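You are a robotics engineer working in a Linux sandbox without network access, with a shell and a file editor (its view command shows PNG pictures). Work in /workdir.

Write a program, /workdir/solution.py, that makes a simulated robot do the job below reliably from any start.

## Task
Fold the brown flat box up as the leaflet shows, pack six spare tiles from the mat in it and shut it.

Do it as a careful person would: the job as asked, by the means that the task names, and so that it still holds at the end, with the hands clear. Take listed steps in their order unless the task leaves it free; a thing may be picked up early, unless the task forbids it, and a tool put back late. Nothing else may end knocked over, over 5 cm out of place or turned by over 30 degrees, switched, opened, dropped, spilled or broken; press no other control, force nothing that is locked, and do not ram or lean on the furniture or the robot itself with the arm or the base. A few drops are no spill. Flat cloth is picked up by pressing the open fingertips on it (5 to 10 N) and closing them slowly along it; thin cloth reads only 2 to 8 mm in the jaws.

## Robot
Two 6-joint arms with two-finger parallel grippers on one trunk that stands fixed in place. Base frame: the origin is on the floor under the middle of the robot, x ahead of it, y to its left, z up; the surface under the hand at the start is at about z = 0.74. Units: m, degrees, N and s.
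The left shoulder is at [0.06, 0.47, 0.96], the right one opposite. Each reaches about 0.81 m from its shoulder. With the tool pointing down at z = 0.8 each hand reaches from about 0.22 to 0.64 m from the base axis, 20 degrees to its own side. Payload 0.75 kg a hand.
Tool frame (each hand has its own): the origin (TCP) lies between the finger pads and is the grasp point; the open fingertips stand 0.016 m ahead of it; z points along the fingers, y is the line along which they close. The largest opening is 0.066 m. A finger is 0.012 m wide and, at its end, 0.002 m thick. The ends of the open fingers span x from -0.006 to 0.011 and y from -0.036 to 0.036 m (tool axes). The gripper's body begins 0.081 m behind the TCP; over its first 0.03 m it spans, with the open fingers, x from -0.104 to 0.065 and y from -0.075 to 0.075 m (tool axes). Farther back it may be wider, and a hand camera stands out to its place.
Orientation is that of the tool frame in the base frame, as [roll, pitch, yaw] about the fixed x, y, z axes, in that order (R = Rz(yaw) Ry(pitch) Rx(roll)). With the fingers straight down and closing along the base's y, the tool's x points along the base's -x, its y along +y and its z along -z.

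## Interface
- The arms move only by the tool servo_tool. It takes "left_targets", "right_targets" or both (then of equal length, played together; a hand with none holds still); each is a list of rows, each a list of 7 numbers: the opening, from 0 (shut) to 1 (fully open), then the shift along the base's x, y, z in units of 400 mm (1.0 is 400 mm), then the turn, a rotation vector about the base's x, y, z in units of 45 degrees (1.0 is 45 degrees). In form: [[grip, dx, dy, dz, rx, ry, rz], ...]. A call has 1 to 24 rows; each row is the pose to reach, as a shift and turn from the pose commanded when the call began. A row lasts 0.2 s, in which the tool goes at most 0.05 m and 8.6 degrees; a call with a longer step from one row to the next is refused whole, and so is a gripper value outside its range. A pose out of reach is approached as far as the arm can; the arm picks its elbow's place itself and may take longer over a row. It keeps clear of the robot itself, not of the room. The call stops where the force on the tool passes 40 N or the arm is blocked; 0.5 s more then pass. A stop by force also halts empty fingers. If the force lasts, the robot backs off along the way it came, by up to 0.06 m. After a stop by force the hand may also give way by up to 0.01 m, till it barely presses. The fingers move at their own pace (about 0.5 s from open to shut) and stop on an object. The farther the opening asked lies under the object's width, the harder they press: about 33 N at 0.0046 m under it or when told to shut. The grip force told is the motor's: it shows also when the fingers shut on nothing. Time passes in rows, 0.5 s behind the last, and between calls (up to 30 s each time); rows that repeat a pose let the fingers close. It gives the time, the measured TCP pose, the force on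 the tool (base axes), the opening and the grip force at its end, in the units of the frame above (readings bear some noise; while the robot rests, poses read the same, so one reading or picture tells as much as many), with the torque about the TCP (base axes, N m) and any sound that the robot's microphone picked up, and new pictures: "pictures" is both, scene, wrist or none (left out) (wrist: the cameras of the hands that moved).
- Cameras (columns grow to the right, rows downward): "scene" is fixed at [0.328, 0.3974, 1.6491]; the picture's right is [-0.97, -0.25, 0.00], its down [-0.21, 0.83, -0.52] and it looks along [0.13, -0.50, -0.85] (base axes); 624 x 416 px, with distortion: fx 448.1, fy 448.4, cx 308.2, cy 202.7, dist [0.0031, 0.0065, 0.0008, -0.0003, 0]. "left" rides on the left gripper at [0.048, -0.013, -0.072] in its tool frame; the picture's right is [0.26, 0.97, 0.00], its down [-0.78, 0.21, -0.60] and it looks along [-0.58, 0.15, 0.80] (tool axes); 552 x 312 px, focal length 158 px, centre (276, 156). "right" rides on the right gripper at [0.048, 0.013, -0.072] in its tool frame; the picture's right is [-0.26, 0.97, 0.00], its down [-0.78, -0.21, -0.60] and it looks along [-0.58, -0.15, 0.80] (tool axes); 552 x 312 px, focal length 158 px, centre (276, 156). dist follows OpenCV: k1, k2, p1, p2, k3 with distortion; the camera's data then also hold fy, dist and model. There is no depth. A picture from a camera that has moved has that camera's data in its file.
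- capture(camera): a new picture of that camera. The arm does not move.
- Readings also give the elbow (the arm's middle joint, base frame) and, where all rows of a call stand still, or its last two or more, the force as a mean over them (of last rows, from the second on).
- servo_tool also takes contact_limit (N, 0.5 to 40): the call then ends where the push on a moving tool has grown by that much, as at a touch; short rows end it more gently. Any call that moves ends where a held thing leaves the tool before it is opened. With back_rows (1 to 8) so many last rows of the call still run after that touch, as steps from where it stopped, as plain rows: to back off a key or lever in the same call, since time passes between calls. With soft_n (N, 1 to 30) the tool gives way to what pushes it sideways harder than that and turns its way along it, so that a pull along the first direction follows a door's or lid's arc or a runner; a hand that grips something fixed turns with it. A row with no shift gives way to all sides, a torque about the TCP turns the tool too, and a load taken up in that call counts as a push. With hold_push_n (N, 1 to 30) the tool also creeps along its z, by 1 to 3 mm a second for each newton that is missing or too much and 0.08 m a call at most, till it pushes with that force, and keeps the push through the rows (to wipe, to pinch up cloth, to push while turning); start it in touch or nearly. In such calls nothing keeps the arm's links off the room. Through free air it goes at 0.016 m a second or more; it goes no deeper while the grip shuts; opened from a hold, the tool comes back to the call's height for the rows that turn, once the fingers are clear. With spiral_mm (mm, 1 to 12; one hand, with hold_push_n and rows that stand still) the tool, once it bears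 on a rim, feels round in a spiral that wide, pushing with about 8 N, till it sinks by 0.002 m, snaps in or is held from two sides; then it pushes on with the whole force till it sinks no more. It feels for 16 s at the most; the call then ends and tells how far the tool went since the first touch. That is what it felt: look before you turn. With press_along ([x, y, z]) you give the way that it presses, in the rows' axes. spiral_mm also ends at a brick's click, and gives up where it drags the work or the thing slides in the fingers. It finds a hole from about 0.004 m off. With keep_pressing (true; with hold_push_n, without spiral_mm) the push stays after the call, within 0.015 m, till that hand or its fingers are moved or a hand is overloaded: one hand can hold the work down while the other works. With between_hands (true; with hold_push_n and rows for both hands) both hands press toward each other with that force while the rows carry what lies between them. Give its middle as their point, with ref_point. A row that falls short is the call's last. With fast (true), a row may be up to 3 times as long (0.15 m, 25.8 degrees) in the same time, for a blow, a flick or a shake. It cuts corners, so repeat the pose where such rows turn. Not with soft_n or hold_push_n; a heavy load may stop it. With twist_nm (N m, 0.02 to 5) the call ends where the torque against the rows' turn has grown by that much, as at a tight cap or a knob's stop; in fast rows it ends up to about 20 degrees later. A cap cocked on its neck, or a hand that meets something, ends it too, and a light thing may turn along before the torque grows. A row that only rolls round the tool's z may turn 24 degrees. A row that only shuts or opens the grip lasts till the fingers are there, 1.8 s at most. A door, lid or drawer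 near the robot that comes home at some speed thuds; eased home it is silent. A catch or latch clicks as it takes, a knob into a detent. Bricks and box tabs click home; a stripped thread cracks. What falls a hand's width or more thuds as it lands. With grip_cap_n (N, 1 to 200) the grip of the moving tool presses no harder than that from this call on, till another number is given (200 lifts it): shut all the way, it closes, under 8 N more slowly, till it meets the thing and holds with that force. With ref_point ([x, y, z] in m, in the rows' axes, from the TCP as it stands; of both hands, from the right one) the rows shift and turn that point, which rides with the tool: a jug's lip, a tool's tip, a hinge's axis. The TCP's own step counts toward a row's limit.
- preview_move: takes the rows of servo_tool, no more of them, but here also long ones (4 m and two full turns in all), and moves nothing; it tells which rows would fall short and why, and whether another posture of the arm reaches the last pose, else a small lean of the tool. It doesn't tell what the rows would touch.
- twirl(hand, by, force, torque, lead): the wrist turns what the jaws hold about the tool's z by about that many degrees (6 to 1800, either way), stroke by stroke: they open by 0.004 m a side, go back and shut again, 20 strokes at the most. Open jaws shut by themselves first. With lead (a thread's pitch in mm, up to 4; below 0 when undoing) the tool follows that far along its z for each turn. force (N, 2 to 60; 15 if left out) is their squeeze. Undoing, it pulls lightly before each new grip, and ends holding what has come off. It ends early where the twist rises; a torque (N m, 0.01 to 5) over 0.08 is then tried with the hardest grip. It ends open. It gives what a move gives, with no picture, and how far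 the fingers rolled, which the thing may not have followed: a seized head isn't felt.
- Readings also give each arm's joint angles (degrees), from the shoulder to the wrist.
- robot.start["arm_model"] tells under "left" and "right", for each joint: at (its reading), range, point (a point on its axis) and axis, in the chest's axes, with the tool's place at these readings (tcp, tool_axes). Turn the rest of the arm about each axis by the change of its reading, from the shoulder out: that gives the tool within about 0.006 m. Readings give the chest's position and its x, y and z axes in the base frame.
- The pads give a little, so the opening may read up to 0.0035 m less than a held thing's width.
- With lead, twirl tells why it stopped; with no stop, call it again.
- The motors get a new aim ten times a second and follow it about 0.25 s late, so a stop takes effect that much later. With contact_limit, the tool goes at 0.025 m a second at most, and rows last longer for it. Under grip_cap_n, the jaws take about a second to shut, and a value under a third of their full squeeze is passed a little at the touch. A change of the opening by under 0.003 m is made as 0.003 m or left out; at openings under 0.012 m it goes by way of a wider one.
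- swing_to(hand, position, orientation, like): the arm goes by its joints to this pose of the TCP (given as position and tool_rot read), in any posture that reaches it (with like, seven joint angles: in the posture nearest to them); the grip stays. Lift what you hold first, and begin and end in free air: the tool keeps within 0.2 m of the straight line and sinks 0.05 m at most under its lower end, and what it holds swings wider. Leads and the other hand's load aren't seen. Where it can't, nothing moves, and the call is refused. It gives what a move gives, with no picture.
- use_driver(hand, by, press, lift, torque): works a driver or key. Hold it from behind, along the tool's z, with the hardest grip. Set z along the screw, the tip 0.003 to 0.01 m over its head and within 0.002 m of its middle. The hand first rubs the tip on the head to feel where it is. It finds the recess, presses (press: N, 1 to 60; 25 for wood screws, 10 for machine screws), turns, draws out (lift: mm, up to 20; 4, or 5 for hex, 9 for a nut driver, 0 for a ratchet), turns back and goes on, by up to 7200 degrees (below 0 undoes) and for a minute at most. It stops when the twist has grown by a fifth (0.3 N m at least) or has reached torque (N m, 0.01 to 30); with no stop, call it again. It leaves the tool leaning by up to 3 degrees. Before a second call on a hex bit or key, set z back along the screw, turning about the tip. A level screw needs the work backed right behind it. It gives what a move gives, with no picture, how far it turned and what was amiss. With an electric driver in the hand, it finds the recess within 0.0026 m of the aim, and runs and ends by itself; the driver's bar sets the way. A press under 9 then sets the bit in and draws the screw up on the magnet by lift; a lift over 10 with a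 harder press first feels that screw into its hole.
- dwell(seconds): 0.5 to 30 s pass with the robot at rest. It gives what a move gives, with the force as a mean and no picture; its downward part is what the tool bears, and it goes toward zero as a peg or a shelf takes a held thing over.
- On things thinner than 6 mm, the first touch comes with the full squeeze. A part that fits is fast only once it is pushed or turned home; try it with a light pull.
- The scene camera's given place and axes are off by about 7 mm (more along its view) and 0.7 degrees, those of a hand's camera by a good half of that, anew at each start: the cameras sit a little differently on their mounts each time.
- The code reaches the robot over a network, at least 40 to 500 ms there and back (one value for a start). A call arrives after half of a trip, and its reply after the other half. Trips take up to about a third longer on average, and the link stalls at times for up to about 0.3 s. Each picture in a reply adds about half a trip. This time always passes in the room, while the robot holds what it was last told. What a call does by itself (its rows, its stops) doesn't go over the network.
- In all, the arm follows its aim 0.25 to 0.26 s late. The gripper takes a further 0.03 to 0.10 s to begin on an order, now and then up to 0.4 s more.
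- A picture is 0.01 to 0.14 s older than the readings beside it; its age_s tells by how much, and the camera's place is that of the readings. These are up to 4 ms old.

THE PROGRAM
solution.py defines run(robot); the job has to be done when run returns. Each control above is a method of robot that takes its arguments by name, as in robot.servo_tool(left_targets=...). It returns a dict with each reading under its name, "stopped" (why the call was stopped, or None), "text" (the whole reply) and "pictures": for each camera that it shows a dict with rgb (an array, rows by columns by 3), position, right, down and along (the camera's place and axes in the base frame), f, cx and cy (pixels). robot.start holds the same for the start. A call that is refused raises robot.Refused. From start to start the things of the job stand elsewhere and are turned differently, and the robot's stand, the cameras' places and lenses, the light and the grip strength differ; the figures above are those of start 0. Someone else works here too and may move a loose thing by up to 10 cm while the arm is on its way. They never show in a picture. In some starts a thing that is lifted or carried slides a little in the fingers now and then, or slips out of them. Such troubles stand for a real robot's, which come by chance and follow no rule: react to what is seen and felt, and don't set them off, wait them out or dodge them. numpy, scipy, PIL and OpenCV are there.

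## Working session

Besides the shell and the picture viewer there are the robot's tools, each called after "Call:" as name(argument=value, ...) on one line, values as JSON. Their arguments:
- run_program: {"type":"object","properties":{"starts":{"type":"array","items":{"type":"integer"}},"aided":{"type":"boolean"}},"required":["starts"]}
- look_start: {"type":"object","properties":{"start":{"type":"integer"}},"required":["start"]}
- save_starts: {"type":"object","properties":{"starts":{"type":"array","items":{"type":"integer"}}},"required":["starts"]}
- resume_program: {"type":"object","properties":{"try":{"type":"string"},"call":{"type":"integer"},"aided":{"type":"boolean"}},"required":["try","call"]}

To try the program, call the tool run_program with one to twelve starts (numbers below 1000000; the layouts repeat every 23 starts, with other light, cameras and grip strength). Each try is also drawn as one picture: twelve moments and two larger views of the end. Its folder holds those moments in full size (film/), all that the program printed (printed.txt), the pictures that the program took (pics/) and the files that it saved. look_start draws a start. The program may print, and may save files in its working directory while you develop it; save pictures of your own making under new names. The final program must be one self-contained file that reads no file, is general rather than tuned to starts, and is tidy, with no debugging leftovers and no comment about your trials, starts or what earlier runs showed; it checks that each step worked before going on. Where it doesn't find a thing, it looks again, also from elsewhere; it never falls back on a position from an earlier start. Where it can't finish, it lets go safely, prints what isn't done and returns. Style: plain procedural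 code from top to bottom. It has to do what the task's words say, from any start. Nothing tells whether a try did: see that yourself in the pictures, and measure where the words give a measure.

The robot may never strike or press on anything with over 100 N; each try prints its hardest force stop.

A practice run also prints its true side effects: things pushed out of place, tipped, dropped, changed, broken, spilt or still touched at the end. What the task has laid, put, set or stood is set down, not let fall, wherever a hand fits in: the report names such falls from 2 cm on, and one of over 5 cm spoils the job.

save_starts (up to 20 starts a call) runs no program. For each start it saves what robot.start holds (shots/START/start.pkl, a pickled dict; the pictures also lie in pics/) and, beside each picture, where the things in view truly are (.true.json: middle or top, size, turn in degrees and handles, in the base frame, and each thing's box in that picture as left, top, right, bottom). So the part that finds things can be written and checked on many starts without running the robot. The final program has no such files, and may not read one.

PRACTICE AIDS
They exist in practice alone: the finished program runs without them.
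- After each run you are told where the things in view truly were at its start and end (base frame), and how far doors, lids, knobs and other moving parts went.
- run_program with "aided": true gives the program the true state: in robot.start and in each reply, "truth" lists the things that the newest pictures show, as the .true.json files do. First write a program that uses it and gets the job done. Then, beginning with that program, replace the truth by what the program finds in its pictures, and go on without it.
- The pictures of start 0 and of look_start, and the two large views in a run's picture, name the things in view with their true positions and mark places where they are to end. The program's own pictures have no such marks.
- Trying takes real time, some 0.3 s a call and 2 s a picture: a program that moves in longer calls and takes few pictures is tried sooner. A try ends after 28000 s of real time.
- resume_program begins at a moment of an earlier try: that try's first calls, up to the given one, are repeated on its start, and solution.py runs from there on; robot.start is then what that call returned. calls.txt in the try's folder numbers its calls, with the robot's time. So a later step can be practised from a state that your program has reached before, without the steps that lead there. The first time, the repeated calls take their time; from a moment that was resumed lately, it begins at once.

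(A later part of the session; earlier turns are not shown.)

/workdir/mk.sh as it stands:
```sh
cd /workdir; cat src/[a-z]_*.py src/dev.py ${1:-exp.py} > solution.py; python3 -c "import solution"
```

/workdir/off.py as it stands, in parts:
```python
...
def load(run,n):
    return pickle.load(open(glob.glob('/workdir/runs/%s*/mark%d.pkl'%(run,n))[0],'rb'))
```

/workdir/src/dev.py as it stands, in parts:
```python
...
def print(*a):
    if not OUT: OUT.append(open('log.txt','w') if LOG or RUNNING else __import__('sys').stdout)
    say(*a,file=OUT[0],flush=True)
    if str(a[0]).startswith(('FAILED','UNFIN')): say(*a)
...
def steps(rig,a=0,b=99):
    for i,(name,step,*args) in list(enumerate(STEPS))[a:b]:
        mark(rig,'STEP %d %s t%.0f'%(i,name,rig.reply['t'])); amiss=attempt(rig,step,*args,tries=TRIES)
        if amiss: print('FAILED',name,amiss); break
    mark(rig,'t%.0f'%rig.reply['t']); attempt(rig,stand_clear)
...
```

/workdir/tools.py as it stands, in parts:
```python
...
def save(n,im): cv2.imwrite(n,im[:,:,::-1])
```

```bash
cd /workdir; ls runs/098_start220/pics/*.png | xargs -n1 basename | sort -n | tr '\n' ' '; sed -n '/^def crease_ears/,$p' src/c_job.py
```

```text
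000_left.png 000_right.png 000_scene.png 004_left.png 012_right.png 017_scene.png 021_right.png 022_right.png 024_scene.png 028_right.png 037_right.png 042_right.png 047_right.png 073_right.png 078_right.png 099_right.png 100_scene.png 101_scene.png 104_right.png 114_right.png 120_right.png 123_right.png 146_right.png 152_right.png 175_right.png 176_scene.png 180_right.png 188_right.png 197_left.png 205_right.png 218_right.png 224_right.png 237_right.png 243_scene.png 246_right.png 253_right.png 261_left.png 268_right.png 282_right.png 285_right.png 297_right.png 301_scene.png 305_right.png 312_right.png 315_right.png 319_right.png 338_right.png 343_right.png 361_right.png 364_right.png 371_right.png 375_right.png 382_left.png 405_right.png 418_right.png 424_right.png 428_right.png 436_left.png 468_right.png 482_right.png 491_left.png 521_right.png 533_right.png 541_right.png 544_right.png 551_left.png 577_right.png 598_right.png 606_left.png 636_right.png 660_right.png 668_left.png 695_right.png 709_scene.png 713_right.png 714_right.png 718_right.png 727_left.png 752_right.png 767_right.png 772_right.png 792_right.png 801_right.png 825_right.png 835_right.png 862_scene.png 866_right.png 867_right.png 870_right.png 877_right.png 896_right.png 904_right.png 922_right.png 923_right.png 931_right.png 954_scene.png 958_right.png 959_right.png 962_right.png 968_right.png 984_right.png 992_right.png 1010_right.png 1011_right.png 1016_scene.png 1019_right.png 1020_right.png 1023_right.png 1031_right.png 1045_right.png 1051_right.png 1067_right.png 1074_right.png 1095_scene.png 1099_right.png 1100_right.png 1103_right.png 1112_right.png 1128_right.png 1136_right.png 1152_right.png 1161_right.png 1184_scene.png 1188_right.png 1189_right.png 1192_right.png 1200_right.png 1214_scene.png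 1218_right.png 1219_right.png 1222_right.png 1228_right.png 1245_right.png 1250_right.png 1266_right.png 1275_right.png 1297_scene.png 1300_right.png 1301_right.png 1305_right.png 1314_right.png 1333_right.png 1342_right.png 1359_right.png 1368_right.png def crease_ears(rig, side, x):
    """The left hand holds the blank down while the right creases the two ears of a side."""
    park(rig, 'right')
    hold_down(rig, 'left', (x, -148), -38)
    for name in ('bear' + side, 'fear' + side):
        crease_ear(rig, name)
    let_go(rig, 'left')
    park(rig, 'left')


# ---------------------------------------------------------------- the front wall
def polar(radius, angle, centre=(0, 0)):
    return centre[0] + radius * np.cos(np.radians(angle)), centre[1] + radius * np.sin(np.radians(angle))


# Strokes of the left hand: keys of (x, z, axis, opening) for the lower fingertip in the hinge's frame.
REACH_UNDER = [(101, 7, 56, 66), (82, 8, 56, 66), (62, 13, 55, 66), (56, 18, 54, 50)]
LIFT = [(*polar(20, axis, polar(43, front)), axis, 0) for front, axis in ((0, 54), (16, 57), (32, 61), (48, 65), (62, 68))]
ROLL = [(100, 18, 56, 35), (74, 12, 55, 35), (54, 23, 54, 35), (37, 29, 54, 35), (23, 30, 54, 40), (13, 28, 54, 40), (8, 22, 54, 40), (6, 19, 54, 40)]
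HOLDING_SPOT = (20, -10)
UNROLLED = dict(front=(45, UNKNOWN), rim=(58, 8), inner=(10, 8), fearL=(82, 2), fearR=(82, 2), sideL=(80, 3), sideR=(80, 3))
LAID_OVER = [dict(front=(front, 4), rim=(88, 3), inner=(98 - front, 3)) for front in (64, 74, 84)]
ROLLED = dict(front=(89, 1), rim=(80, 4), inner=(100, 4), fearL=(90, 0.01), fearR=(90, 0.01), sideL=(89, 0.01), sideR=(89, 0.01))


def front_stroke(rig, keys, y):
    """The left hand's poses and openings for the keys of a stroke, at y along the front wall's hinge."""
    hinge = hinge_frame(rig, 'front')
    pose = lambda key, skew: hinge @ across(*key[:3], -1, -key[3], y=y, skew=skew)
    skew = easiest(rig, 'left', (0, 12, -12), lambda skew: [pose(key, skew) for key in (ROLL[0], ROLL[-1], LIFT[0], LIFT[-1])])
    return [(pose(key, skew), key[3]) for key in keys]


def pinching(rig, hand):
    return 1.2 < rig.arms[hand].gap < 6


def lift_front(rig):
    """While the right hand holds the base, the left pinches the raised inner wall and lifts the front wall by it."""
    stroke = lambda *keys: front_stroke(rig, keys, 0)
    hold_down(rig, 'right', HOLDING_SPOT, 31)
    travel(rig, 'left', *stroke((95, 55, 58, 66))[0])
    inspect(rig, 'left')
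    place(rig, 'left', *stroke(REACH_UNDER[0])[0])
    extra = lead(rig, 'left', stroke(*REACH_UNDER[1:]))
    glide(rig, {'left': [(moved(T, extra), gap) for T, gap in stroke((*LIFT[0][:3], 25), LIFT[0])]}, rest=4, grip_cap_n=15)
    look2(rig, ['right']); note(rig, 'left', 'pinched')  #dev
    if rig.arms['left'].gap > 1.2:
        believe(rig, 'front', 30, UNKNOWN)
        lead(rig, 'left', stroke(*LIFT[1:]), extra)
        look2(rig, ['right']); note(rig, 'left', 'lifted')  #dev
    lifted = pinching(rig, 'left')
    release = stroke(*[(*LIFT[2][:3], gap) for gap in (0, 20, 40, 40)], (85, 95, 61, 40))
    glide(rig, {'left': release[0 if lifted else 2:]}, pace=(10, 4))
    park(rig, 'left')
    let_go(rig, 'right')
    look2(rig, ['right']); note(rig, 'left', 'let go')  #dev
    return lifted


def raise_front(rig):
    """Creases the inner wall till the left hand can get under it, and lifts the front wall by it."""
    for count in range(4):
        move_box(rig, FRONT_WORK)
        if not unsure(rig, 'front'):
            crease_flap(rig, HOOK, 47.8, 38 + 8 * count, 16)
            move_box(rig, FRONT_WORK)
        if lift_front(rig):
            return
    raise Unfinished('the front wall would not rise')


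def curl_hook(rig):
    """Pinches the inner wall and the rim down to their root, and curls them inward."""
    flip, skew = lever_stance(rig, 'front')

    def pose(front, axis, gap, out=0):
        x, z = polar(out, axis, polar(40, front))
        return hinge_frame(rig, 'front') @ across(x, z, axis, flip, skew=skew * max(0, axis - 95) / 37), gap

    for axis in (75, 85, 70):
        travel(rig, 'right', *pose(23, axis, FULL_GAP, 72))
        inspect(rig, 'right')
        place(rig, 'right', *pose(23, axis, 56))
        glide(rig, {'right': [pose(23, axis, gap) for gap in (40, 25, 10, 0)]}, rest=4, grip_cap_n=28)
        look2(rig, ['right']); note(rig, 'right', 'deep')  #dev
        held = rig.arms['right'].gap > 1.2
        if held:
            glide(rig, {'right': [pose(*key, 0) for key in np.linspace((23, axis), (27, STEEP), 5)[1:]]}, pace=(6, 4), push={'right': ([0, 0, -7], TIP)}, rest=2)
            look2(rig, ['right']); note(rig, 'right', 'curled')  #dev
            held, axis = pinching(rig, 'right'), 110
            glide(rig, {'right': [pose(35, 122, 0), pose(40, axis, 0)]}, pace=(10, 4))
        glide(rig, {'right': [pose(40, axis, gap, out) for gap, out in ((20, 0), (40, 0), (40, 62))]}, pace=(10, 4))
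        look2(rig, ['right']); note(rig, 'right', 'released')  #dev
        if held:
            return believe(rig, 'rim', 58, 8)
    raise Unfinished('the rim would not take a crease')


def assume(rig, shape):
    for name, belief in shape.items():
        believe(rig, name, *belief)


def roll_hook(rig, short):
    """The left hand pushes the front wall up, lays the inner wall on the ears and keeps it there; the right holds on.
    A first stroke softens the crease, so that the second does not drag the ears inward."""
    stroke = lambda *keys: front_stroke(rig, [(max(x, ROLL[-1][0] + short), *rest) for x, *rest in keys], -50)
    hold_down(rig, 'right', HOLDING_SPOT, 31)
    travel(rig, 'left', *stroke((115, 55, 58, 66))[0])
    inspect(rig, 'left')
    place(rig, 'left', *stroke(ROLL[0])[0])
    lead(rig, 'left', stroke(*ROLL[1:-1]))
    glide(rig, {'left': stroke(*ROLL[-2:1:-1])}, pace=(8, 4))
    extra = lead(rig, 'left', stroke(*ROLL[3:]))
    glide(rig, {'left': [(moved(T, extra), gap) for T, gap in stroke(*[(*ROLL[-1][:3], gap) for gap in (30, 20)])]}, rest=3, grip_cap_n=10)
    look2(rig, ['right', 'left']); note(rig, 'left', 'gripping')  #dev
    assume(rig, dict(LAID_OVER[-1], sideL=(91, 0.01), sideR=(91, 0.01), fearL=(100, UNKNOWN), fearR=(100, UNKNOWN)))
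    let_go(rig, 'right')


def squeeze_wall(rig, shapes=({},)):
    """The right hand comes down astride the front wall and squeezes the inner wall to it. Returns whether that lies close."""
    def pose(y, z, gap, lean=(0, 8)):
        along = turn([*lean, 0]) @ [0, 0, -1]
        return box_pose(rig) @ tool_pose([55, y, z], along, [0, 1, 0], TIP - [0, gap / 2, 0]), gap

    arm = rig.arms['right']
    travel(rig, 'right', *pose(-95, 75, FULL_GAP))
    inspect(rig, 'right', 4, 2, shapes)
    outer, down = max(-46, apply(panel_frames(fold_angles(rig))['inner'], [0, -165, 0])[1]) - 60, {'right': ([0, 0, -2], TIP)}
    place(rig, 'right', *pose(outer, 56, 55))
    for y, z, gap in ((outer, 35, 55), (outer / 2 - 42, 26, 47), (-84, 16, 37), (-83, 4, 35)):
        go(rig, 'right', *pose(y, z, gap), pace=(6, 4), push=down, grip_cap_n=200)
        look2(rig, ['right']); note(rig, 'right', 'down')  #dev
        astride = fingertip(rig, 'right')[2] < TABLE + z + 10
        if not astride or arm.force[2] > 20:
            break
    astride = astride and z < 10
    if astride:
        glide(rig, {'right': [pose(-78, 4, gap) for gap in (28, 22, 16, 8, 0)]}, push=down, rest=3)
    look2(rig, ['right']); note(rig, 'right', 'squeezed')  #dev
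    go(rig, 'left', aimed_pose(rig, 'left'), 50, rest=2)
    go(rig, 'left', aimed_pose(rig, 'left') @ frame([0, 0, -70]))
    park(rig, 'left')
    for _ in range(6):
        if astride and arm.gap > 9.5:
            glide(rig, {'right': [pose(-78, 4, 0, (lean, -1)) for lean in (-8, -8, -8, 12, 12, 12, 0)]}, push=down, rest=2)
            look2(rig, ['right']); note(rig, 'right', 'rocked')  #dev
    close = astride and 5 < arm.gap <= 11
    let_go(rig, 'right', min(FULL_GAP, arm.gap + 24))
    return close


def fold_front(rig):
    """Rolls the inner wall over the ears and down into the box."""
    for short in (1, 4, 7, 2, 10):
        assume(rig, UNROLLED)
        move_box(rig, ROLL_WORK)
        roll_hook(rig, short)
        rolled = squeeze_wall(rig, LAID_OVER)
        assume(rig, ROLLED if rolled else UNROLLED)
        doubt(rig, 'box', [8, 8, 0, 0, 0, 3])
        if rolled:
            return
    raise Unfinished('the inner wall would not roll over')


def seat_tabs(rig):
    """Presses on the rim till the inner wall's tabs click into their slots."""
    pose = lambda z, flip: box_pose(rig) @ tool_pose([0, -69.5, z], [0, 0, -1], [flip, 0, 0])
    flip = easiest(rig, 'right', CAMERA_SIDE, lambda f: [pose(50, f)])
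    for force in (16, 20, 24):
        travel(rig, 'right', pose(85, flip), FULL_GAP)
        inspect(rig, 'right', 5, 3)
        note(rig, 'right', 'above rim')  #dev
        place(rig, 'right', pose(54, flip))
        go(rig, 'right', pose(46, flip), push={'right': ([0, 0, -force], TIP)}, rest=3)
        note(rig, 'right', 'pressed')  #dev
        go(rig, 'right', pose(85, flip))
        note(rig, 'right', 'let go')  #dev
        if rig.clicks >= 2:
            return assume(rig, dict(front=(89.5, 0.01), rim=(87, 0.01), inner=(93, 0.01)))
        squeeze_wall(rig)
    raise Unfinished('the tabs would not click into their slots')
```

View /workdir/runs/098_start220/film.png

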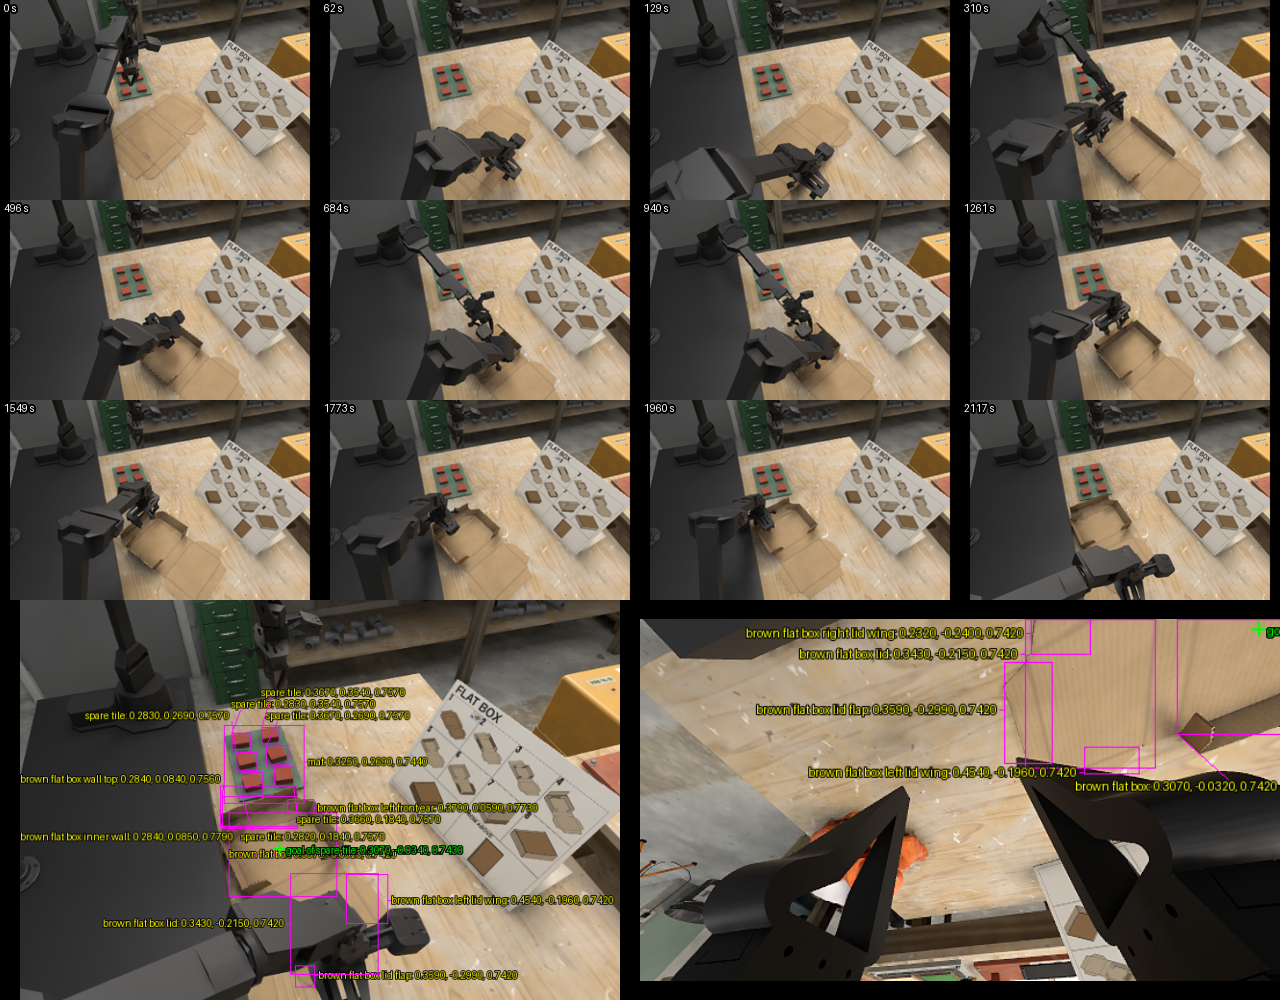

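```bash
cd /workdir; cat > span.py <<'E'
import glob,os,sys
from PIL import Image, ImageDraw
ims=[]
n=lambda f:int(os.path.basename(f).split('_')[0])
d=sys.argv[1]; a,b=map(int,sys.argv[2:4])
for f in sorted(glob.glob(d+'/pics/*.png'),key=n):
    if a<=n(f)<=b:
        im=Image.open(f).convert('RGB').resize((460,260),Image.LANCZOS); ImageDraw.Draw(im).text((4,248),os.path.basename(f),fill=(255,255,0)); ims.append(im)
ims=ims[:28]
W=Image.new('RGB',(460*4,260*((len(ims)+3)//4)))
for i,im in enumerate(ims): W.paste(im,(460*(i%4),260*(i//4)))
W.save('/tmp/a.png')
E
python3 span.py runs/098_start220 312 780
```

```text
(no output)
```

View /tmp/a.png

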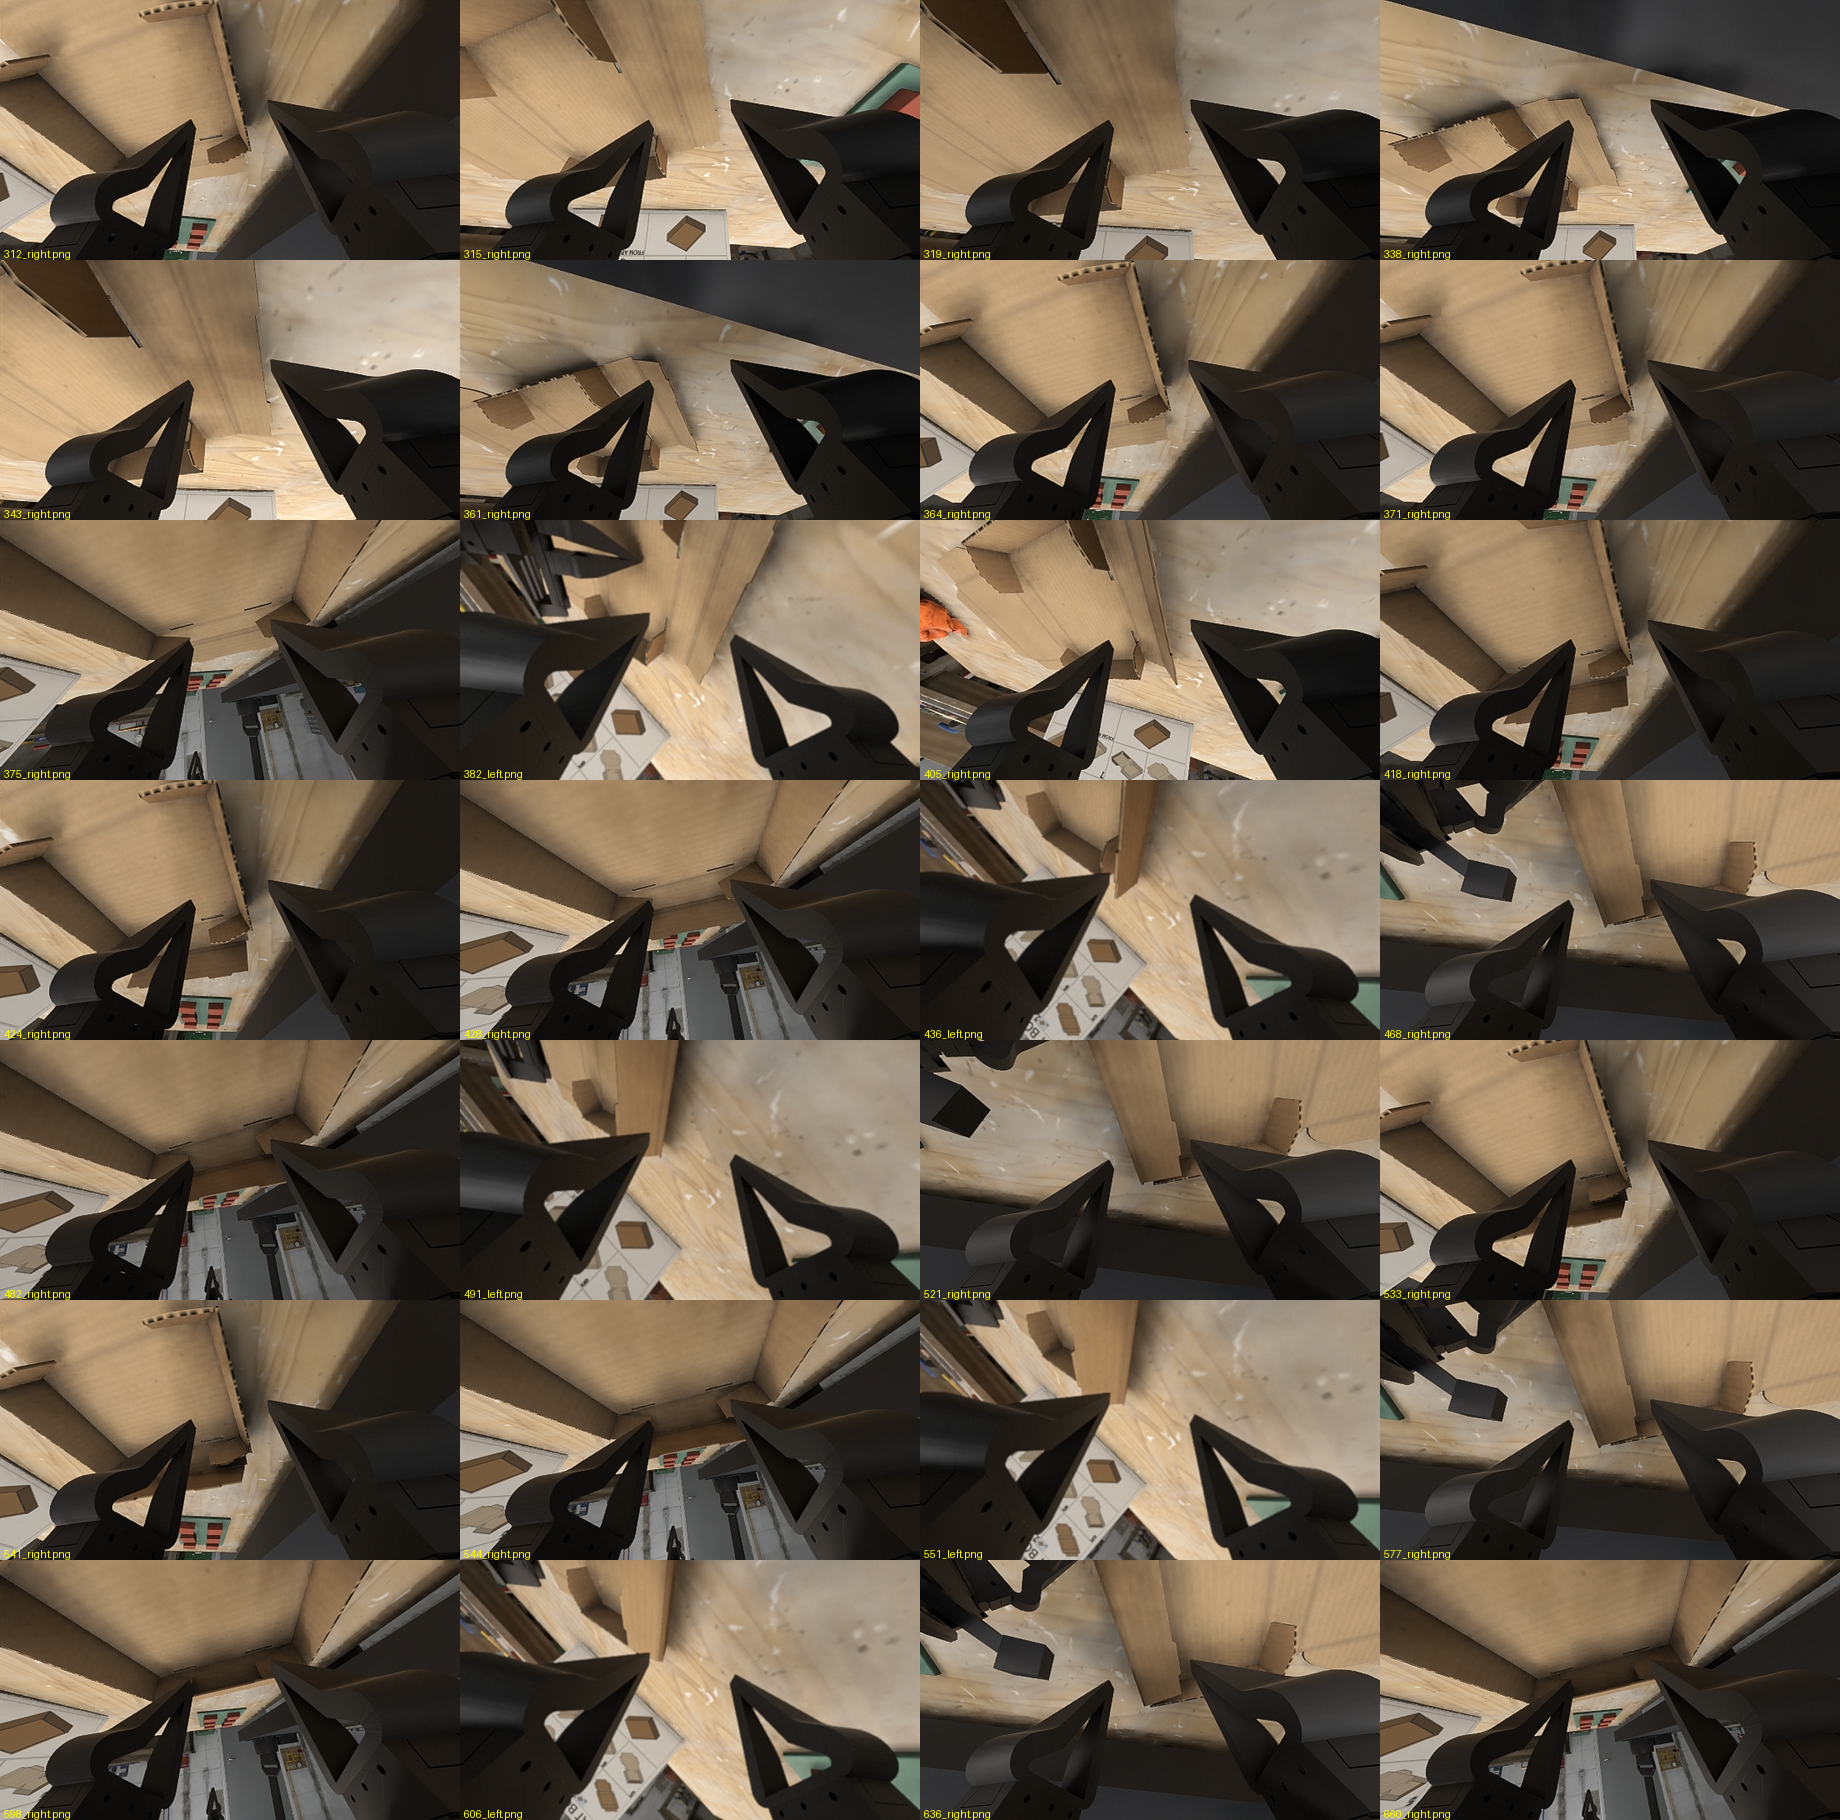

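```bash
cd /workdir; for d in runs/09[56]_start*; do echo "$d $(grep -c gripping $d/log.txt) rocked $(grep -c rocked $d/log.txt) $(grep -c 'above rim' $d/log.txt)"; done | tr '\n' ';'; echo; sed -n '/STEP 6/,/STEP 9/p' runs/096_start128/log.txt | grep -v miss | cut -c1-230; cat b2.sh
```

```text
runs/095_start100 1 rocked 0 1;runs/095_start101 1 rocked 2 1;runs/095_start104 1 rocked 0 1;runs/095_start107 1 rocked 0 1;runs/095_start108 2 rocked 0 1;runs/095_start109 1 rocked 0 1;runs/095_start110 1 rocked 0 1;runs/095_start112 1 rocked 0 1;runs/095_start113 2 rocked 0 1;runs/095_start92 1 rocked 1 1;runs/095_start95 1 rocked 0 1;runs/095_start98 1 rocked 1 1;runs/096_start116 1 rocked 0 1;runs/096_start118 1 rocked 0 1;runs/096_start120 1 rocked 0 1;runs/096_start122 0 rocked 0 0;runs/096_start125 1 rocked 0 1;runs/096_start128 1 rocked 0 1;runs/096_start129 1 rocked 0 1;runs/096_start131 1 rocked 0 1;runs/096_start133 1 rocked 0 1;runs/096_start135 1 rocked 0 1;runs/096_start137 1 rocked 0 1;runs/096_start138 1 rocked 0 1;
MARK 393 STEP 6 creasing the rim t643
400 t656 deep F [1 0 7] gap 9.8/27 tip [   0 -110   16] rim=44(24) front=27(30) box[0 2]-1 t0
402 t660 curled F [ 1 -1 10] gap 2.2/33 tip [   2 -110   16] inner=8(10) rim=109(24) front=17(30) box[ 4 -5]+0 t0
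405 t665 released F [-2 -1 -2] gap 40.2/0 tip [  0 -85  84] inner=1(10) rim=58(24) front=28(30) box[ 7 -7]+0 t0
MARK 405 STEP 7 rolling the front wall over t665
416 t684 moved F [ 1  0 -3] gap 62.1/0 tip [106  -1  69] fearR=83(79) front=27(45) rim=58(58) box[-2 -4]-1 t0
430 t702 lean F [ 0 -2  3] gap 34.9/0 tip [ -50 -134   21] rim=63(58) box[-1  1]+0 t0
432 t704 lean F [ 1 -9  4] gap 34.6/0 tip [ -49 -114   34] rim=70(58) front=55(45) box[-1  1]+0 t0
434 t706 lean F [  0 -10   3] gap 34.6/0 tip [-49 -99  39] front=73(45) fearR=86(79) box[-1  1]+0 t0
436 t708 lean F [-1 -9  2] gap 40.3/0 tip [-49 -82  43] fearL=97(81) front=84(45) fearR=95(79) box[-1  2]+0 t0
438 t709 lean F [  1 -10   2] gap 40.3/0 tip [-49 -71  42] fearL=106(81) front=91(45) fearR=104(79) box[-1  2]+0 t0
442 t712 lean F [0 1 6] gap 40.8/2 tip [-50 -64  35] fearL=109(81) rim=80(58) inner=7(10) fearR=107(79) sideR=87(85) sideL=87(85) box[0 2]+0 t0
447 t718 lean F [-1  1  5] gap 34.1/1 tip [-50 -97  40] fearL=84(81) rim=88(58) inner=3(10) front=58(45) sideR=81(85) fearR=83(79) sideL=80(85) box[0 2]+0 t0
449 t720 lean F [ 0 -9  3] gap 40.2/0 tip [-50 -82  41] fearL=100(81) rim=77(58) front=80(45) fearR=97(79) box[0 2]+0 t0
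451 t722 lean F [ 0 -8  4] gap 40.2/0 tip [-50 -72  39] fearL=114(81) rim=74(58) front=91(45) fearR=111(79) sideR=83(85) sideL=83(85) box[0 2]+0 t0
454 t724 lean F [ 1 -6 15] gap 40.2/0 tip [-50 -64  37] inner=8(10) box[0 2]+0 t0
458 t727 lean F [-1  5  6] gap 41.3/4 tip [-50 -63  36] rim=77(58) box[0 2]+0 t0
461 t728 gripping F [-1  8  6] gap 32.2/9 tip [-50 -70  33] fearL=98(81) rim=95(58) front=82(45) inner=10(10) sideR=91(85) fearR=94(79) sideL=91(85) box[0 2]+0 t0
470 t742 down F [1 0 7] gap 55.0/0 tip [ 56 -67  34] fearR=89(100) fearL=89(100) rim=87(85) front=84(83) inner=33(20) sideR=91(91) sideL=91(91) box[2 0]+0 t0
472 t744 down F [-1  1  4] gap 47.4/0 tip [ 56 -65  25] rim=84(85) inner=49(20) box[1 0]-1 t0
  call 473 stopped in row 2 (left hand): the held thing left the tool; the commanded pose is now the measured one
475 t747 down F [0 1 3] gap 37.1/1 tip [ 56 -65  13] rim=97(85) front=88(83) inner=45(20) box[-1  2]-3 t0
477 t749 down F [1 1 8] gap 34.7/2 tip [ 55 -67   5] inner=48(20) box[-1  3]-4 t0
479 t752 squeezed F [ 1  4 12] gap 8.6/33 tip [ 54 -78   5] rim=72(85) inner=108(20) box[-1  3]-4 t0
MARK 486 STEP 8 seating the tabs t763
490 t768 above rim F [-5 -2 -1] gap 65.9/0 tip [  5 -66  83] rim=79(79) inner=100(102) front=89(88) fearR=90(90) fearL=90(90) box[1 0]+0 t0
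  call 492 heard: click, click
492 t772 pressed F [ 3  3 25] gap 65.3/0 tip [ -1 -69  47] rim=91(79) inner=88(102) box[1 0]+0 t0
493 t773 let go F [-1  1 -3] gap 65.9/0 tip [  0 -70  81]  box[ 0 -1]+0 t0
MARK 493 STEP 9 raising the right wing t773
#!/bin/sh
# only what went amiss
for d in runs/$1*; do echo "== $d"; grep -E "MARK [0-9]+ STEP 1[23]|MISHAP|FAILED|UNFIN|NOFIT|FIX box|STOPPED|SABOTAGE \(|lid seen|force on" $d/log.txt | sed -E 's/ F \[.*//; s/MARK ([0-9]*) STEP ([0-9]*) .* (t[0-9]*)$/#\2@\1/; s/a move was cut short: //; s/ \(the readings.*//; s/; the commanded.*//; s/^ *//; s/stopped in row [0-9]* //; s/the force on the tool passed its limit at//' | grep -v "^call" | cut -c1-${2:-70} | tr '\n' '|'; echo; done
```

```bash
cd /workdir; python3 - <<'E'
import glob,json,os
import numpy as np
n=lambda f:int(os.path.basename(f).split('_')[0])
for d in sorted(glob.glob('runs/09[78]_start*')):
    out=[]
    for f in sorted(glob.glob(d+'/pics/*_left.json'),key=n):
        j=json.load(open(f)); p=j['position']
        if 20<n(f) and p[1]<0.12 and p[2]<0.93 and n(f)<800: out.append(n(f))
    print(d,out)
E
```

```text
runs/097_start122 [320, 357, 477, 524, 588]
runs/097_start200 [220, 265, 386, 433, 751]
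runs/097_start201 [239, 278, 397, 447, 726, 789]
runs/097_start202 [216, 261, 390, 446]
runs/097_start203 [236, 311, 445, 499]
runs/097_start204 [244, 293, 412, 462]
runs/097_start205 [184, 230, 359, 410, 707]
runs/097_start206 [173, 229, 349, 401, 665, 709]
runs/097_start207 [193, 238, 359, 416, 462, 738, 779]
runs/097_start208 [186, 239, 358, 405, 653, 691, 728, 766]
runs/097_start209 [289, 343, 472, 528]
runs/097_start210 [194, 254, 378, 432, 714, 755, 796]
runs/098_start211 [213, 259, 376, 428, 693, 740, 784]
runs/098_start212 [229, 283, 402, 454]
runs/098_start213 [215, 259, 372, 418, 723, 726, 765]
runs/098_start214 [226, 282, 437, 495]
runs/098_start215 [219, 274, 404, 454, 708, 754, 796]
runs/098_start216 [262, 319, 443, 494]
runs/098_start217 [245, 293, 421, 472, 797]
runs/098_start218 [202, 247, 359, 414, 682, 722, 764]
runs/098_start219 [230, 276, 387, 435, 753, 794]
runs/098_start220 [197, 261, 382, 436, 491, 551, 606, 668, 727]
runs/098_start221 [201, 247, 360, 414]
runs/098_start222 [194, 246, 366, 420, 766, 770, 774]
```

```bash
cd /workdir; for s in 108 113; do echo == $s; sed -n '/STEP 6/,/STEP 9/p' runs/095_start$s/log.txt | grep -v "miss\| lean " | cut -c1-200; done; cat exp.py; sed -n 175,345p src/c_job.py
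```

```text
== 108
MARK 417 STEP 6 creasing the rim t662
426 t676 deep F [ 0 -1  4] gap 8.8/19 tip [  -1 -110   17] rim=40(20) front=28(30) box[2 0]-1 t0
428 t681 curled F [1 1 9] gap 2.7/23 tip [   3 -108   16] inner=8(4) rim=106(20) front=18(30) box[ 5 -9]+0 t0
431 t685 released F [ 1 -1 -3] gap 39.8/0 tip [ -1 -85  83] inner=1(4) rim=56(20) front=31(30) box[ 6 -8]-2 t0
MARK 431 STEP 7 rolling the front wall over t685
441 t702 moved F [ 0 -1 -3] gap 62.2/0 tip [103  -2  73] sideR=81(78) inner=1(10) front=29(45) rim=56(58) box[ 1 -3]-1 t0
486 t746 gripping F [0 6 6] gap 29.6/8 tip [-49 -69  35] fearL=95(79) rim=95(58) front=83(45) fearR=90(84) box[ 0 -1]+0 t0
496 t761 down F [0 0 5] gap 54.7/0 tip [ 56 -65  35] fearR=89(100) fearL=89(100) rim=91(85) front=84(82) inner=25(21) sideR=91(91) sideL=91(91) box[2 0]+0 t0
498 t762 down F [-1 -1  5] gap 47.3/0 tip [ 55 -65  27] rim=87(85) inner=41(21) box[1 1]+0 t0
  call 499 stopped in row 2 (left hand): the held thing left the tool; the commanded pose is now the measured one
501 t766 down F [0 0 2] gap 35.7/1 tip [ 57 -64  13] rim=98(85) front=88(82) inner=46(21) box[1 2]-1 t1
503 t768 down F [1 0 9] gap 35.0/0 tip [ 57 -66   4] inner=52(21) box[1 2]+0 t1
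505 t770 squeezed F [ 7 10 13] gap 24.1/22 tip [ 56 -70   4] rim=94(85) inner=65(21) box[0 3]-1 t0
  call 508 right hand out of reach, approached as far as the arm can: row 9 (row 9: the arm would meet the other arm; short by 0.001 m and 3.0 degrees)
MISHAP 508 a move was cut short: out of reach
  call 509 left hand out of reach, approached as far as the arm can: row 1 (row 1: the arm would meet the other arm; short by 0.013 m and 1.0 degrees)
MISHAP 509 a move was cut short: out of reach
   FIX 524 inner 102 21
   FIX 525 inner 102 21
568 t854 gripping F [-1  9  0] gap 22.1/8 tip [-51 -72  26]  box[2 4]-1 t0
  call 570 stopped in row 16 (left hand): the held thing left the tool; the commanded pose is now the measured one
   FIX 573 inner 99 11
578 t870 down F [-1  0  2] gap 54.4/0 tip [ 58 -58  33] rim=80(84) front=89(87) sideL=88(91) box[4 4]+1 t4
580 t871 down F [3 1 2] gap 46.6/0 tip [ 62 -59  22]  box[6 4]+2 t4
582 t872 down F [4 2 1] gap 36.7/0 tip [ 60 -62  11]  box[7 4]+2 t5
584 t874 down F [ 5  3 11] gap 34.3/1 tip [ 58 -64   3]  box[8 6]+3 t1
  call 585 stopped in row 3 (left hand): the held thing left the tool; the commanded pose is now the measured one
  call 586 heard: click, click
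587 t879 squeezed F [ 4  4 10] gap 8.8/22 tip [ 57 -75   3]  box[9 6]+2 t0
MARK 594 STEP 8 seating the tabs t890
598 t895 above rim F [-5 -1 -3] gap 65.6/0 tip [  8 -69  82] rim=81(79) inner=98(103) box[ 2 -1]+0 t0
601 t900 pressed F [ 0  0 20] gap 65.6/0 tip [  0 -68  46] rim=90(79) inner=89(103) box[ 2 -1]+0 t0
602 t901 let go F [-1  0 -2] gap 65.6/0 tip [ -2 -68  84]  box[ 2 -1]+0 t0
MARK 602 STEP 9 raising the right wing t901
== 113
MARK 378 STEP 6 creasing the rim t598
386 t610 deep F [0 0 5] gap 9.4/20 tip [   0 -110   16] rim=44(21) front=25(30) box[-4 -1]-1 t0
388 t615 curled F [ 2  1 10] gap 2.7/26 tip [   3 -108   15] inner=9(7) rim=110(21) front=13(30) box[ -2 -10]+0 t0
391 t620 released F [ 1  0 -3] gap 40.2/0 tip [  1 -84  84] inner=1(7) rim=58(21) front=27(30) box[ -2 -11]-2 t0
MARK 391 STEP 7 rolling the front wall over t620
400 t635 moved F [ 2  0 -4] gap 62.0/0 tip [105  -3  70] fearR=83(79) front=26(45) inner=1(10) rim=58(58) fearL=88(82) box[-5 -5]-1 t0
   FIX 403 fearL 88 78
   FIX 411 fearL 88 78
448 t680 gripping F [-3  5  8] gap 33.5/10 tip [-50 -71  34] fearL=113(78) rim=96(58) front=82(45) sideR=90(85) fearR=95(79) sideL=92(88) box[-5  1]+1 t0
455 t691 down F [ 9  3 26] gap 55.8/2 tip [ 56 -63  42] fearL=111(100) fearR=89(100) rim=92(87) front=81(84) inner=14(13) sideR=90(91) sideL=92(91) box[-2 -2]+0 t0
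456 t691 squeezed F [ 9  3 26] gap 55.8/2 tip [ 56 -63  42]  box[-2 -2]+0 t0
503 t740 gripping F [-2  5  5] gap 31.6/8 tip [-50 -72  34] fearL=109(85) rim=95(58) inner=10(10) front=81(45) fearR=89(81) sideL=92(90) box[-5  0]+2 t0
509 t750 down F [1 0 9] gap 55.0/0 tip [ 57 -64  35] fearR=89(100) fearL=96(100) rim=86(88) front=82(84) inner=31(14) sideR=90(91) box[-3 -3]+0 t0
511 t752 down F [-1  0  4] gap 47.2/0 tip [ 57 -64  25] fearL=89(100) rim=77(88) front=84(84) inner=57(14) sideL=89(91) box[-3 -2]-1 t0
  call 512 stopped in row 2 (left hand): the held thing left the tool; the commanded pose is now the measured one
514 t756 down F [-1  0  3] gap 36.3/2 tip [ 57 -65  12] rim=95(88) front=88(84) inner=48(14) box[-8  0]-5 t0
  call 515 stopped in row 3 (right hand): the held thing left the tool; the commanded pose is now the measured one
517 t760 down F [1 0 8] gap 35.5/0 tip [ 55 -68   4] inner=52(14) box[-8  0]-6 t0
519 t763 squeezed F [ 2  4 10] gap 14.4/25 tip [ 54 -75   4] rim=71(88) inner=103(14) box[-8  0]-6 t0
MARK 525 STEP 8 seating the tabs t773
529 t778 above rim F [-3 -2 -2] gap 65.5/0 tip [  3 -66  85] rim=79(78) inner=100(102) front=89(88) fearR=90(90) fearL=90(90) box[-4 -3]+0 t0
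  call 533 heard: click, click
533 t783 pressed F [ 0  1 27] gap 64.7/0 tip [ -1 -68  47] rim=91(78) inner=88(102) box[-4 -2]+0 t0
534 t785 let go F [ 0  0 -3] gap 65.5/0 tip [ -1 -68  84]  box[-4 -3]+0 t0
MARK 534 STEP 9 raising the right wing t785
def experiment(rig):
    steps(rig)

def flat_pose(spot):
    return frame([spot[0], spot[1], TABLE], turn([0, 0, spot[2]]))


def way_to(rig, goal):
    now = rig.state[SLOT['box']][[0, 1, 5]]
    way = np.array(goal, float) - now
    way[2] = (way[2] + 180) % 360 - 180
    return now, way


def clear_of_mat(rig, spot):
    """This spot for the box, shifted to the right as far as the front flap needs while it lies flat."""
    if bend_of(rig, HOOK) > 15 or unsure(rig, 'front'):
        return spot
    picture, xs, ys = look(rig, 'scene'), np.arange(240, 600, 4.0), np.arange(-100, 60, 4.0)
    top = from_above(rig, 'scene', picture, redness(picture), xs, ys, MAT_TOP)
    mat = np.argwhere(cv2.erode((top[..., 0] * top[..., 1] < -0.13).astype(np.uint8), np.ones((2, 2)))) * 4 + (xs[0], ys[0])
    shift = next((shift for shift in range(0, 48, 4) if (np.linalg.norm(mat - spot[:2] + (0, shift), axis=1) < 205).sum() < 3), 48)
    print('shift', shift)  #dev
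    return spot[0], spot[1] - shift, *spot[2:]


def drag_box(rig, goal):
    """Presses two fingertips on the base and drags the blank, unturned, till its middle is at goal."""
    for _ in range(4):
        now, way = way_to(rig, [*goal, 0])
        if np.linalg.norm(way[:2]) < 45:
            return
        grip = easiest(rig, 'right', [tool_pose([0, 0, THICK], [0, 0, -1], turn([0, 0, a]) @ [1, 0, 0]) for a in range(0, 360, 90)],
                       lambda G: [box_pose(rig) @ G, moved(box_pose(rig) @ G, [*way[:2], 0])])
        travel(rig, 'right', moved(box_pose(rig) @ grip, [0, 0, 70]), 66)
        inspect(rig, 'right')
        start, push = box_pose(rig) @ grip, {'right': ([0, 0, -10], TIP)}
        place(rig, 'right', moved(start, [0, 0, 6]))
        go(rig, 'right', start, push=push, rest=1)
        before, end = true_pose(rig, 'right'), moved(start, [*way_to(rig, [*goal, 0])[1][:2], 0])
        go(rig, 'right', end, pace=(10, 4), push=push)
        carry_along(rig, before, true_pose(rig, 'right'))
        go(rig, 'right', moved(end, [0, 0, 70]))
        inspect(rig, 'right', 3 + 0.05 * np.linalg.norm(way[:2]), 3)
        note(rig, 'right', 'dragged')  #dev
    raise Unfinished('the blank would not slide to its place')


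def turning_spot(rig):
    """Where the blank can be turned to its working pose without its lid sweeping into things."""
    _, y, yaw = rig.state[SLOT['box']][[0, 1, 5]]
    return clear_of_mat(rig, (340, np.clip(y, -270, -200)) if yaw % 360 > 240 else WORK[:2])


def move_box(rig, goal, side='sideR'):
    """Pinches a raised side and slides the box to goal: x, y and yaw."""
    goal = clear_of_mat(rig, goal)
    for slack in (1, 1, 1.5, 2.5):
        now, way = way_to(rig, goal)
        if np.linalg.norm(way[:2]) < 10 * slack and abs(way[2]) < 4 * slack:
            return
        via = [(*spot, yaw) for spot in [turning_spot(rig)] for yaw in (now[2], 235)] if now[2] % 360 > 240 else []
        spots = [now + way_to(rig, spot)[1] for spot in (*via, goal)]
        grip = easiest(rig, 'right', [tool_pose([*PANELS[side][1], 25 if rig.packed else 15], [0, 0, -1], [flip, 0, 0]) for flip in CAMERA_SIDE],
                       lambda G: [flat_pose(spot) @ G for spot in (now, *spots)])
        travel(rig, 'right', moved(box_pose(rig) @ grip, [0, 0, 55]), 62)
        inspect(rig, 'right')
        place(rig, 'right', box_pose(rig) @ grip)
        glide(rig, {'right': [(box_pose(rig) @ grip, gap) for gap in (45, 30, 15, 0)]}, rest=2, grip_cap_n=20)
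        before, spots = true_pose(rig, 'right'), [way_to(rig, goal)[0]] + spots
        path = [a + (b - a) * part for a, b in zip(spots, spots[1:]) for part in np.linspace(0, 1, 2 + int(abs(b[2] - a[2]) / 15))[1:]]
        glide(rig, {'right': [(flat_pose(spot) @ grip, 0) for spot in path]}, pace=(10, 4))
        carry_along(rig, before, true_pose(rig, 'right'))
        end = flat_pose(path[-1]) @ grip
        glide(rig, {'right': [(end, 20), (end, 40), (end, 62), (end, 62), (moved(end, [0, 0, 55]), 62)]})
        inspect(rig, 'right', 5, 4, **{side: 1 if bend_of(rig, HOOK) < 165 else 0})
        note(rig, 'right', 'moved')  #dev
    raise Unfinished('the box would not slide to its place')


# ---------------------------------------------------------------- holding the box
def hold_down(rig, hand, spot, lean):
    """Presses the shut fingertips on the flat card at spot, the hand leaning toward the lid by so many degrees."""
    along = turn([-lean, 0, 0]) @ [0, 0, -1]
    grip = easiest(rig, hand, [tool_pose([*spot, THICK], along, closing) for closing in ([1, 0, 0], [-1, 0, 0], [0, 1, 0], [0, -1, 0])],
                   lambda G: [box_pose(rig) @ G])
    travel(rig, hand, moved(box_pose(rig) @ grip, [0, 0, 65]), FULL_GAP)
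    inspect(rig, hand)
    go(rig, hand, aimed_pose(rig, hand), 0, rest=2, grip_cap_n=20)
    place(rig, hand, moved(box_pose(rig) @ grip, [0, 0, 6]))
    go(rig, hand, box_pose(rig) @ grip, push={hand: ([0, 0, -10], TIP)}, rest=1)


def let_go(rig, hand, gap=None, rise=70):
    if gap is not None:
        go(rig, hand, aimed_pose(rig, hand), gap, rest=3)
    go(rig, hand, moved(aimed_pose(rig, hand), [0, 0, rise]))


# ---------------------------------------------------------------- creases
STEEP = 134
# A crease springs back whole from a bend of up to ELASTIC, and keeps this share of what goes beyond.
ELASTIC, KEPT = 11.6, 0.585


def lever(rig, tool, keys, pace=(5, 3), **options):
    """Goes through keys of (axis, expected gap, opening asked)
    while the right hand's inner fingertip presses on the card inside the hinge."""
    arm, (flip, skew) = rig.arms['right'], tool.stance
    poses = [(tool.hinge @ across(-tool.inset, 1.5, axis, flip, gap, skew=skew * max(0, axis - 95) / 37), asked) for axis, gap, asked in keys]
    glide(rig, {'right': poses}, pace=pace, rest=1, push={'right': (tool.hinge[:3, :3] @ tool.push, TIP + [0, flip * arm.gap / 2, 0])}, **options)
    felt = arm.force @ tool.hinge[:3, :3]
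    tool.push = tool.push + 0.6 * (felt - np.clip(felt, [-8, -8, tool.press - 3], [13, 8, tool.press + 3]))


def jaw_gap(inset, length, axis, angle):
    """The opening at which the jaws hold a flap at this angle."""
    a, b = np.radians(axis), np.radians(angle)
    return np.where(b < a, inset * np.sin(a) + length * np.sin(np.minimum(a - b, np.pi / 2)) + 2, inset * np.sin(b) / np.cos(b - a))


def take_edge(rig, tool, axis, span):
    """Sets the fingertips down on either side of a hinge and shuts them on the flap's edge."""
    tool.push, tool.press, wide = np.array([0, 0, -10.0]), 18, min(FULL_GAP, span + 12)
    lever(rig, tool, [(axis, wide, wide)], grip_cap_n=9)
    lever(rig, tool, [(axis, span, span - 3), (axis, span, span - 9)])
    note(rig, 'right', 'shut')  #dev


def leave_edge(rig, tool, axis):
    tool.push = np.array([0, 0, -1.0])
    lever(rig, tool, [(axis, rig.arms['right'].gap, rig.arms['right'].grip), (axis - 4, FULL_GAP, FULL_GAP)], (6, 4))
    go(rig, 'right', tool.hinge @ across(-tool.inset, 7, 92, tool.stance[0], FULL_GAP))


def level_axis(span):
    """The lean at which one fingertip is on the card and the other just touches the table."""
    return 89.6 - np.degrees(THICK / span)


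def break_crease(rig, tool, axis, clamp):
    """Keeps the edge clamped and tips it up, a little at a time, past the point where the crease gives. Returns the lean reached."""
    arm, tool.press = rig.arms['right'], 26
    tool.push += [0, 0, -6]
    lever(rig, tool, [(axis + 1, arm.gap, arm.gap - 3)])
    asked = arm.gap - clamp / 2.4 - 1.5
    for axis in axis + 1 + 4 * np.arange(1, 6):
        lever(rig, tool, [(axis - 4, arm.gap, asked), (axis, arm.gap, asked)], grip_cap_n=clamp)
        note(rig, 'right', 'tipped')  #dev
    return axis


def fold_over(rig, tool, axis, least):
    """Leans the hand and shuts the jaws step by step on the edge, down to this opening. Returns the lean reached."""
    arm, tool.press = rig.arms['right'], 24
    for _ in range(12):
        axis, gap = min(STEEP, axis + 9), arm.gap
        asked = max(least, gap - 11) if axis == STEEP else min(gap - 6, max(least, gap - 11))
        lever(rig, tool, [(axis, max(0, gap - 3), asked)], grip_cap_n=9)
        note(rig, 'right', 'lean')  #dev
        if arm.gap < 2 or (axis == STEEP and gap - arm.gap < 2):
            break
    return axis


def lever_path(hinge, stance):
    return [hinge @ across(-20, 0, axis, stance[0], 40, skew=stance[1] * (axis - 95) / 37) for axis in (90, STEEP)]


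def lever_stance(rig, name):
    return easiest(rig, 'right', [(flip, skew) for skew in (0, 20, -20) for flip in CAMERA_SIDE], lambda s: lever_path(hinge_frame(rig, name), s))
```

```bash
cd /workdir; cat > exp.py <<'E'
def experiment(rig):
    steps(rig,0,9)
E
sh mk.sh
```

```text
(no output)
```

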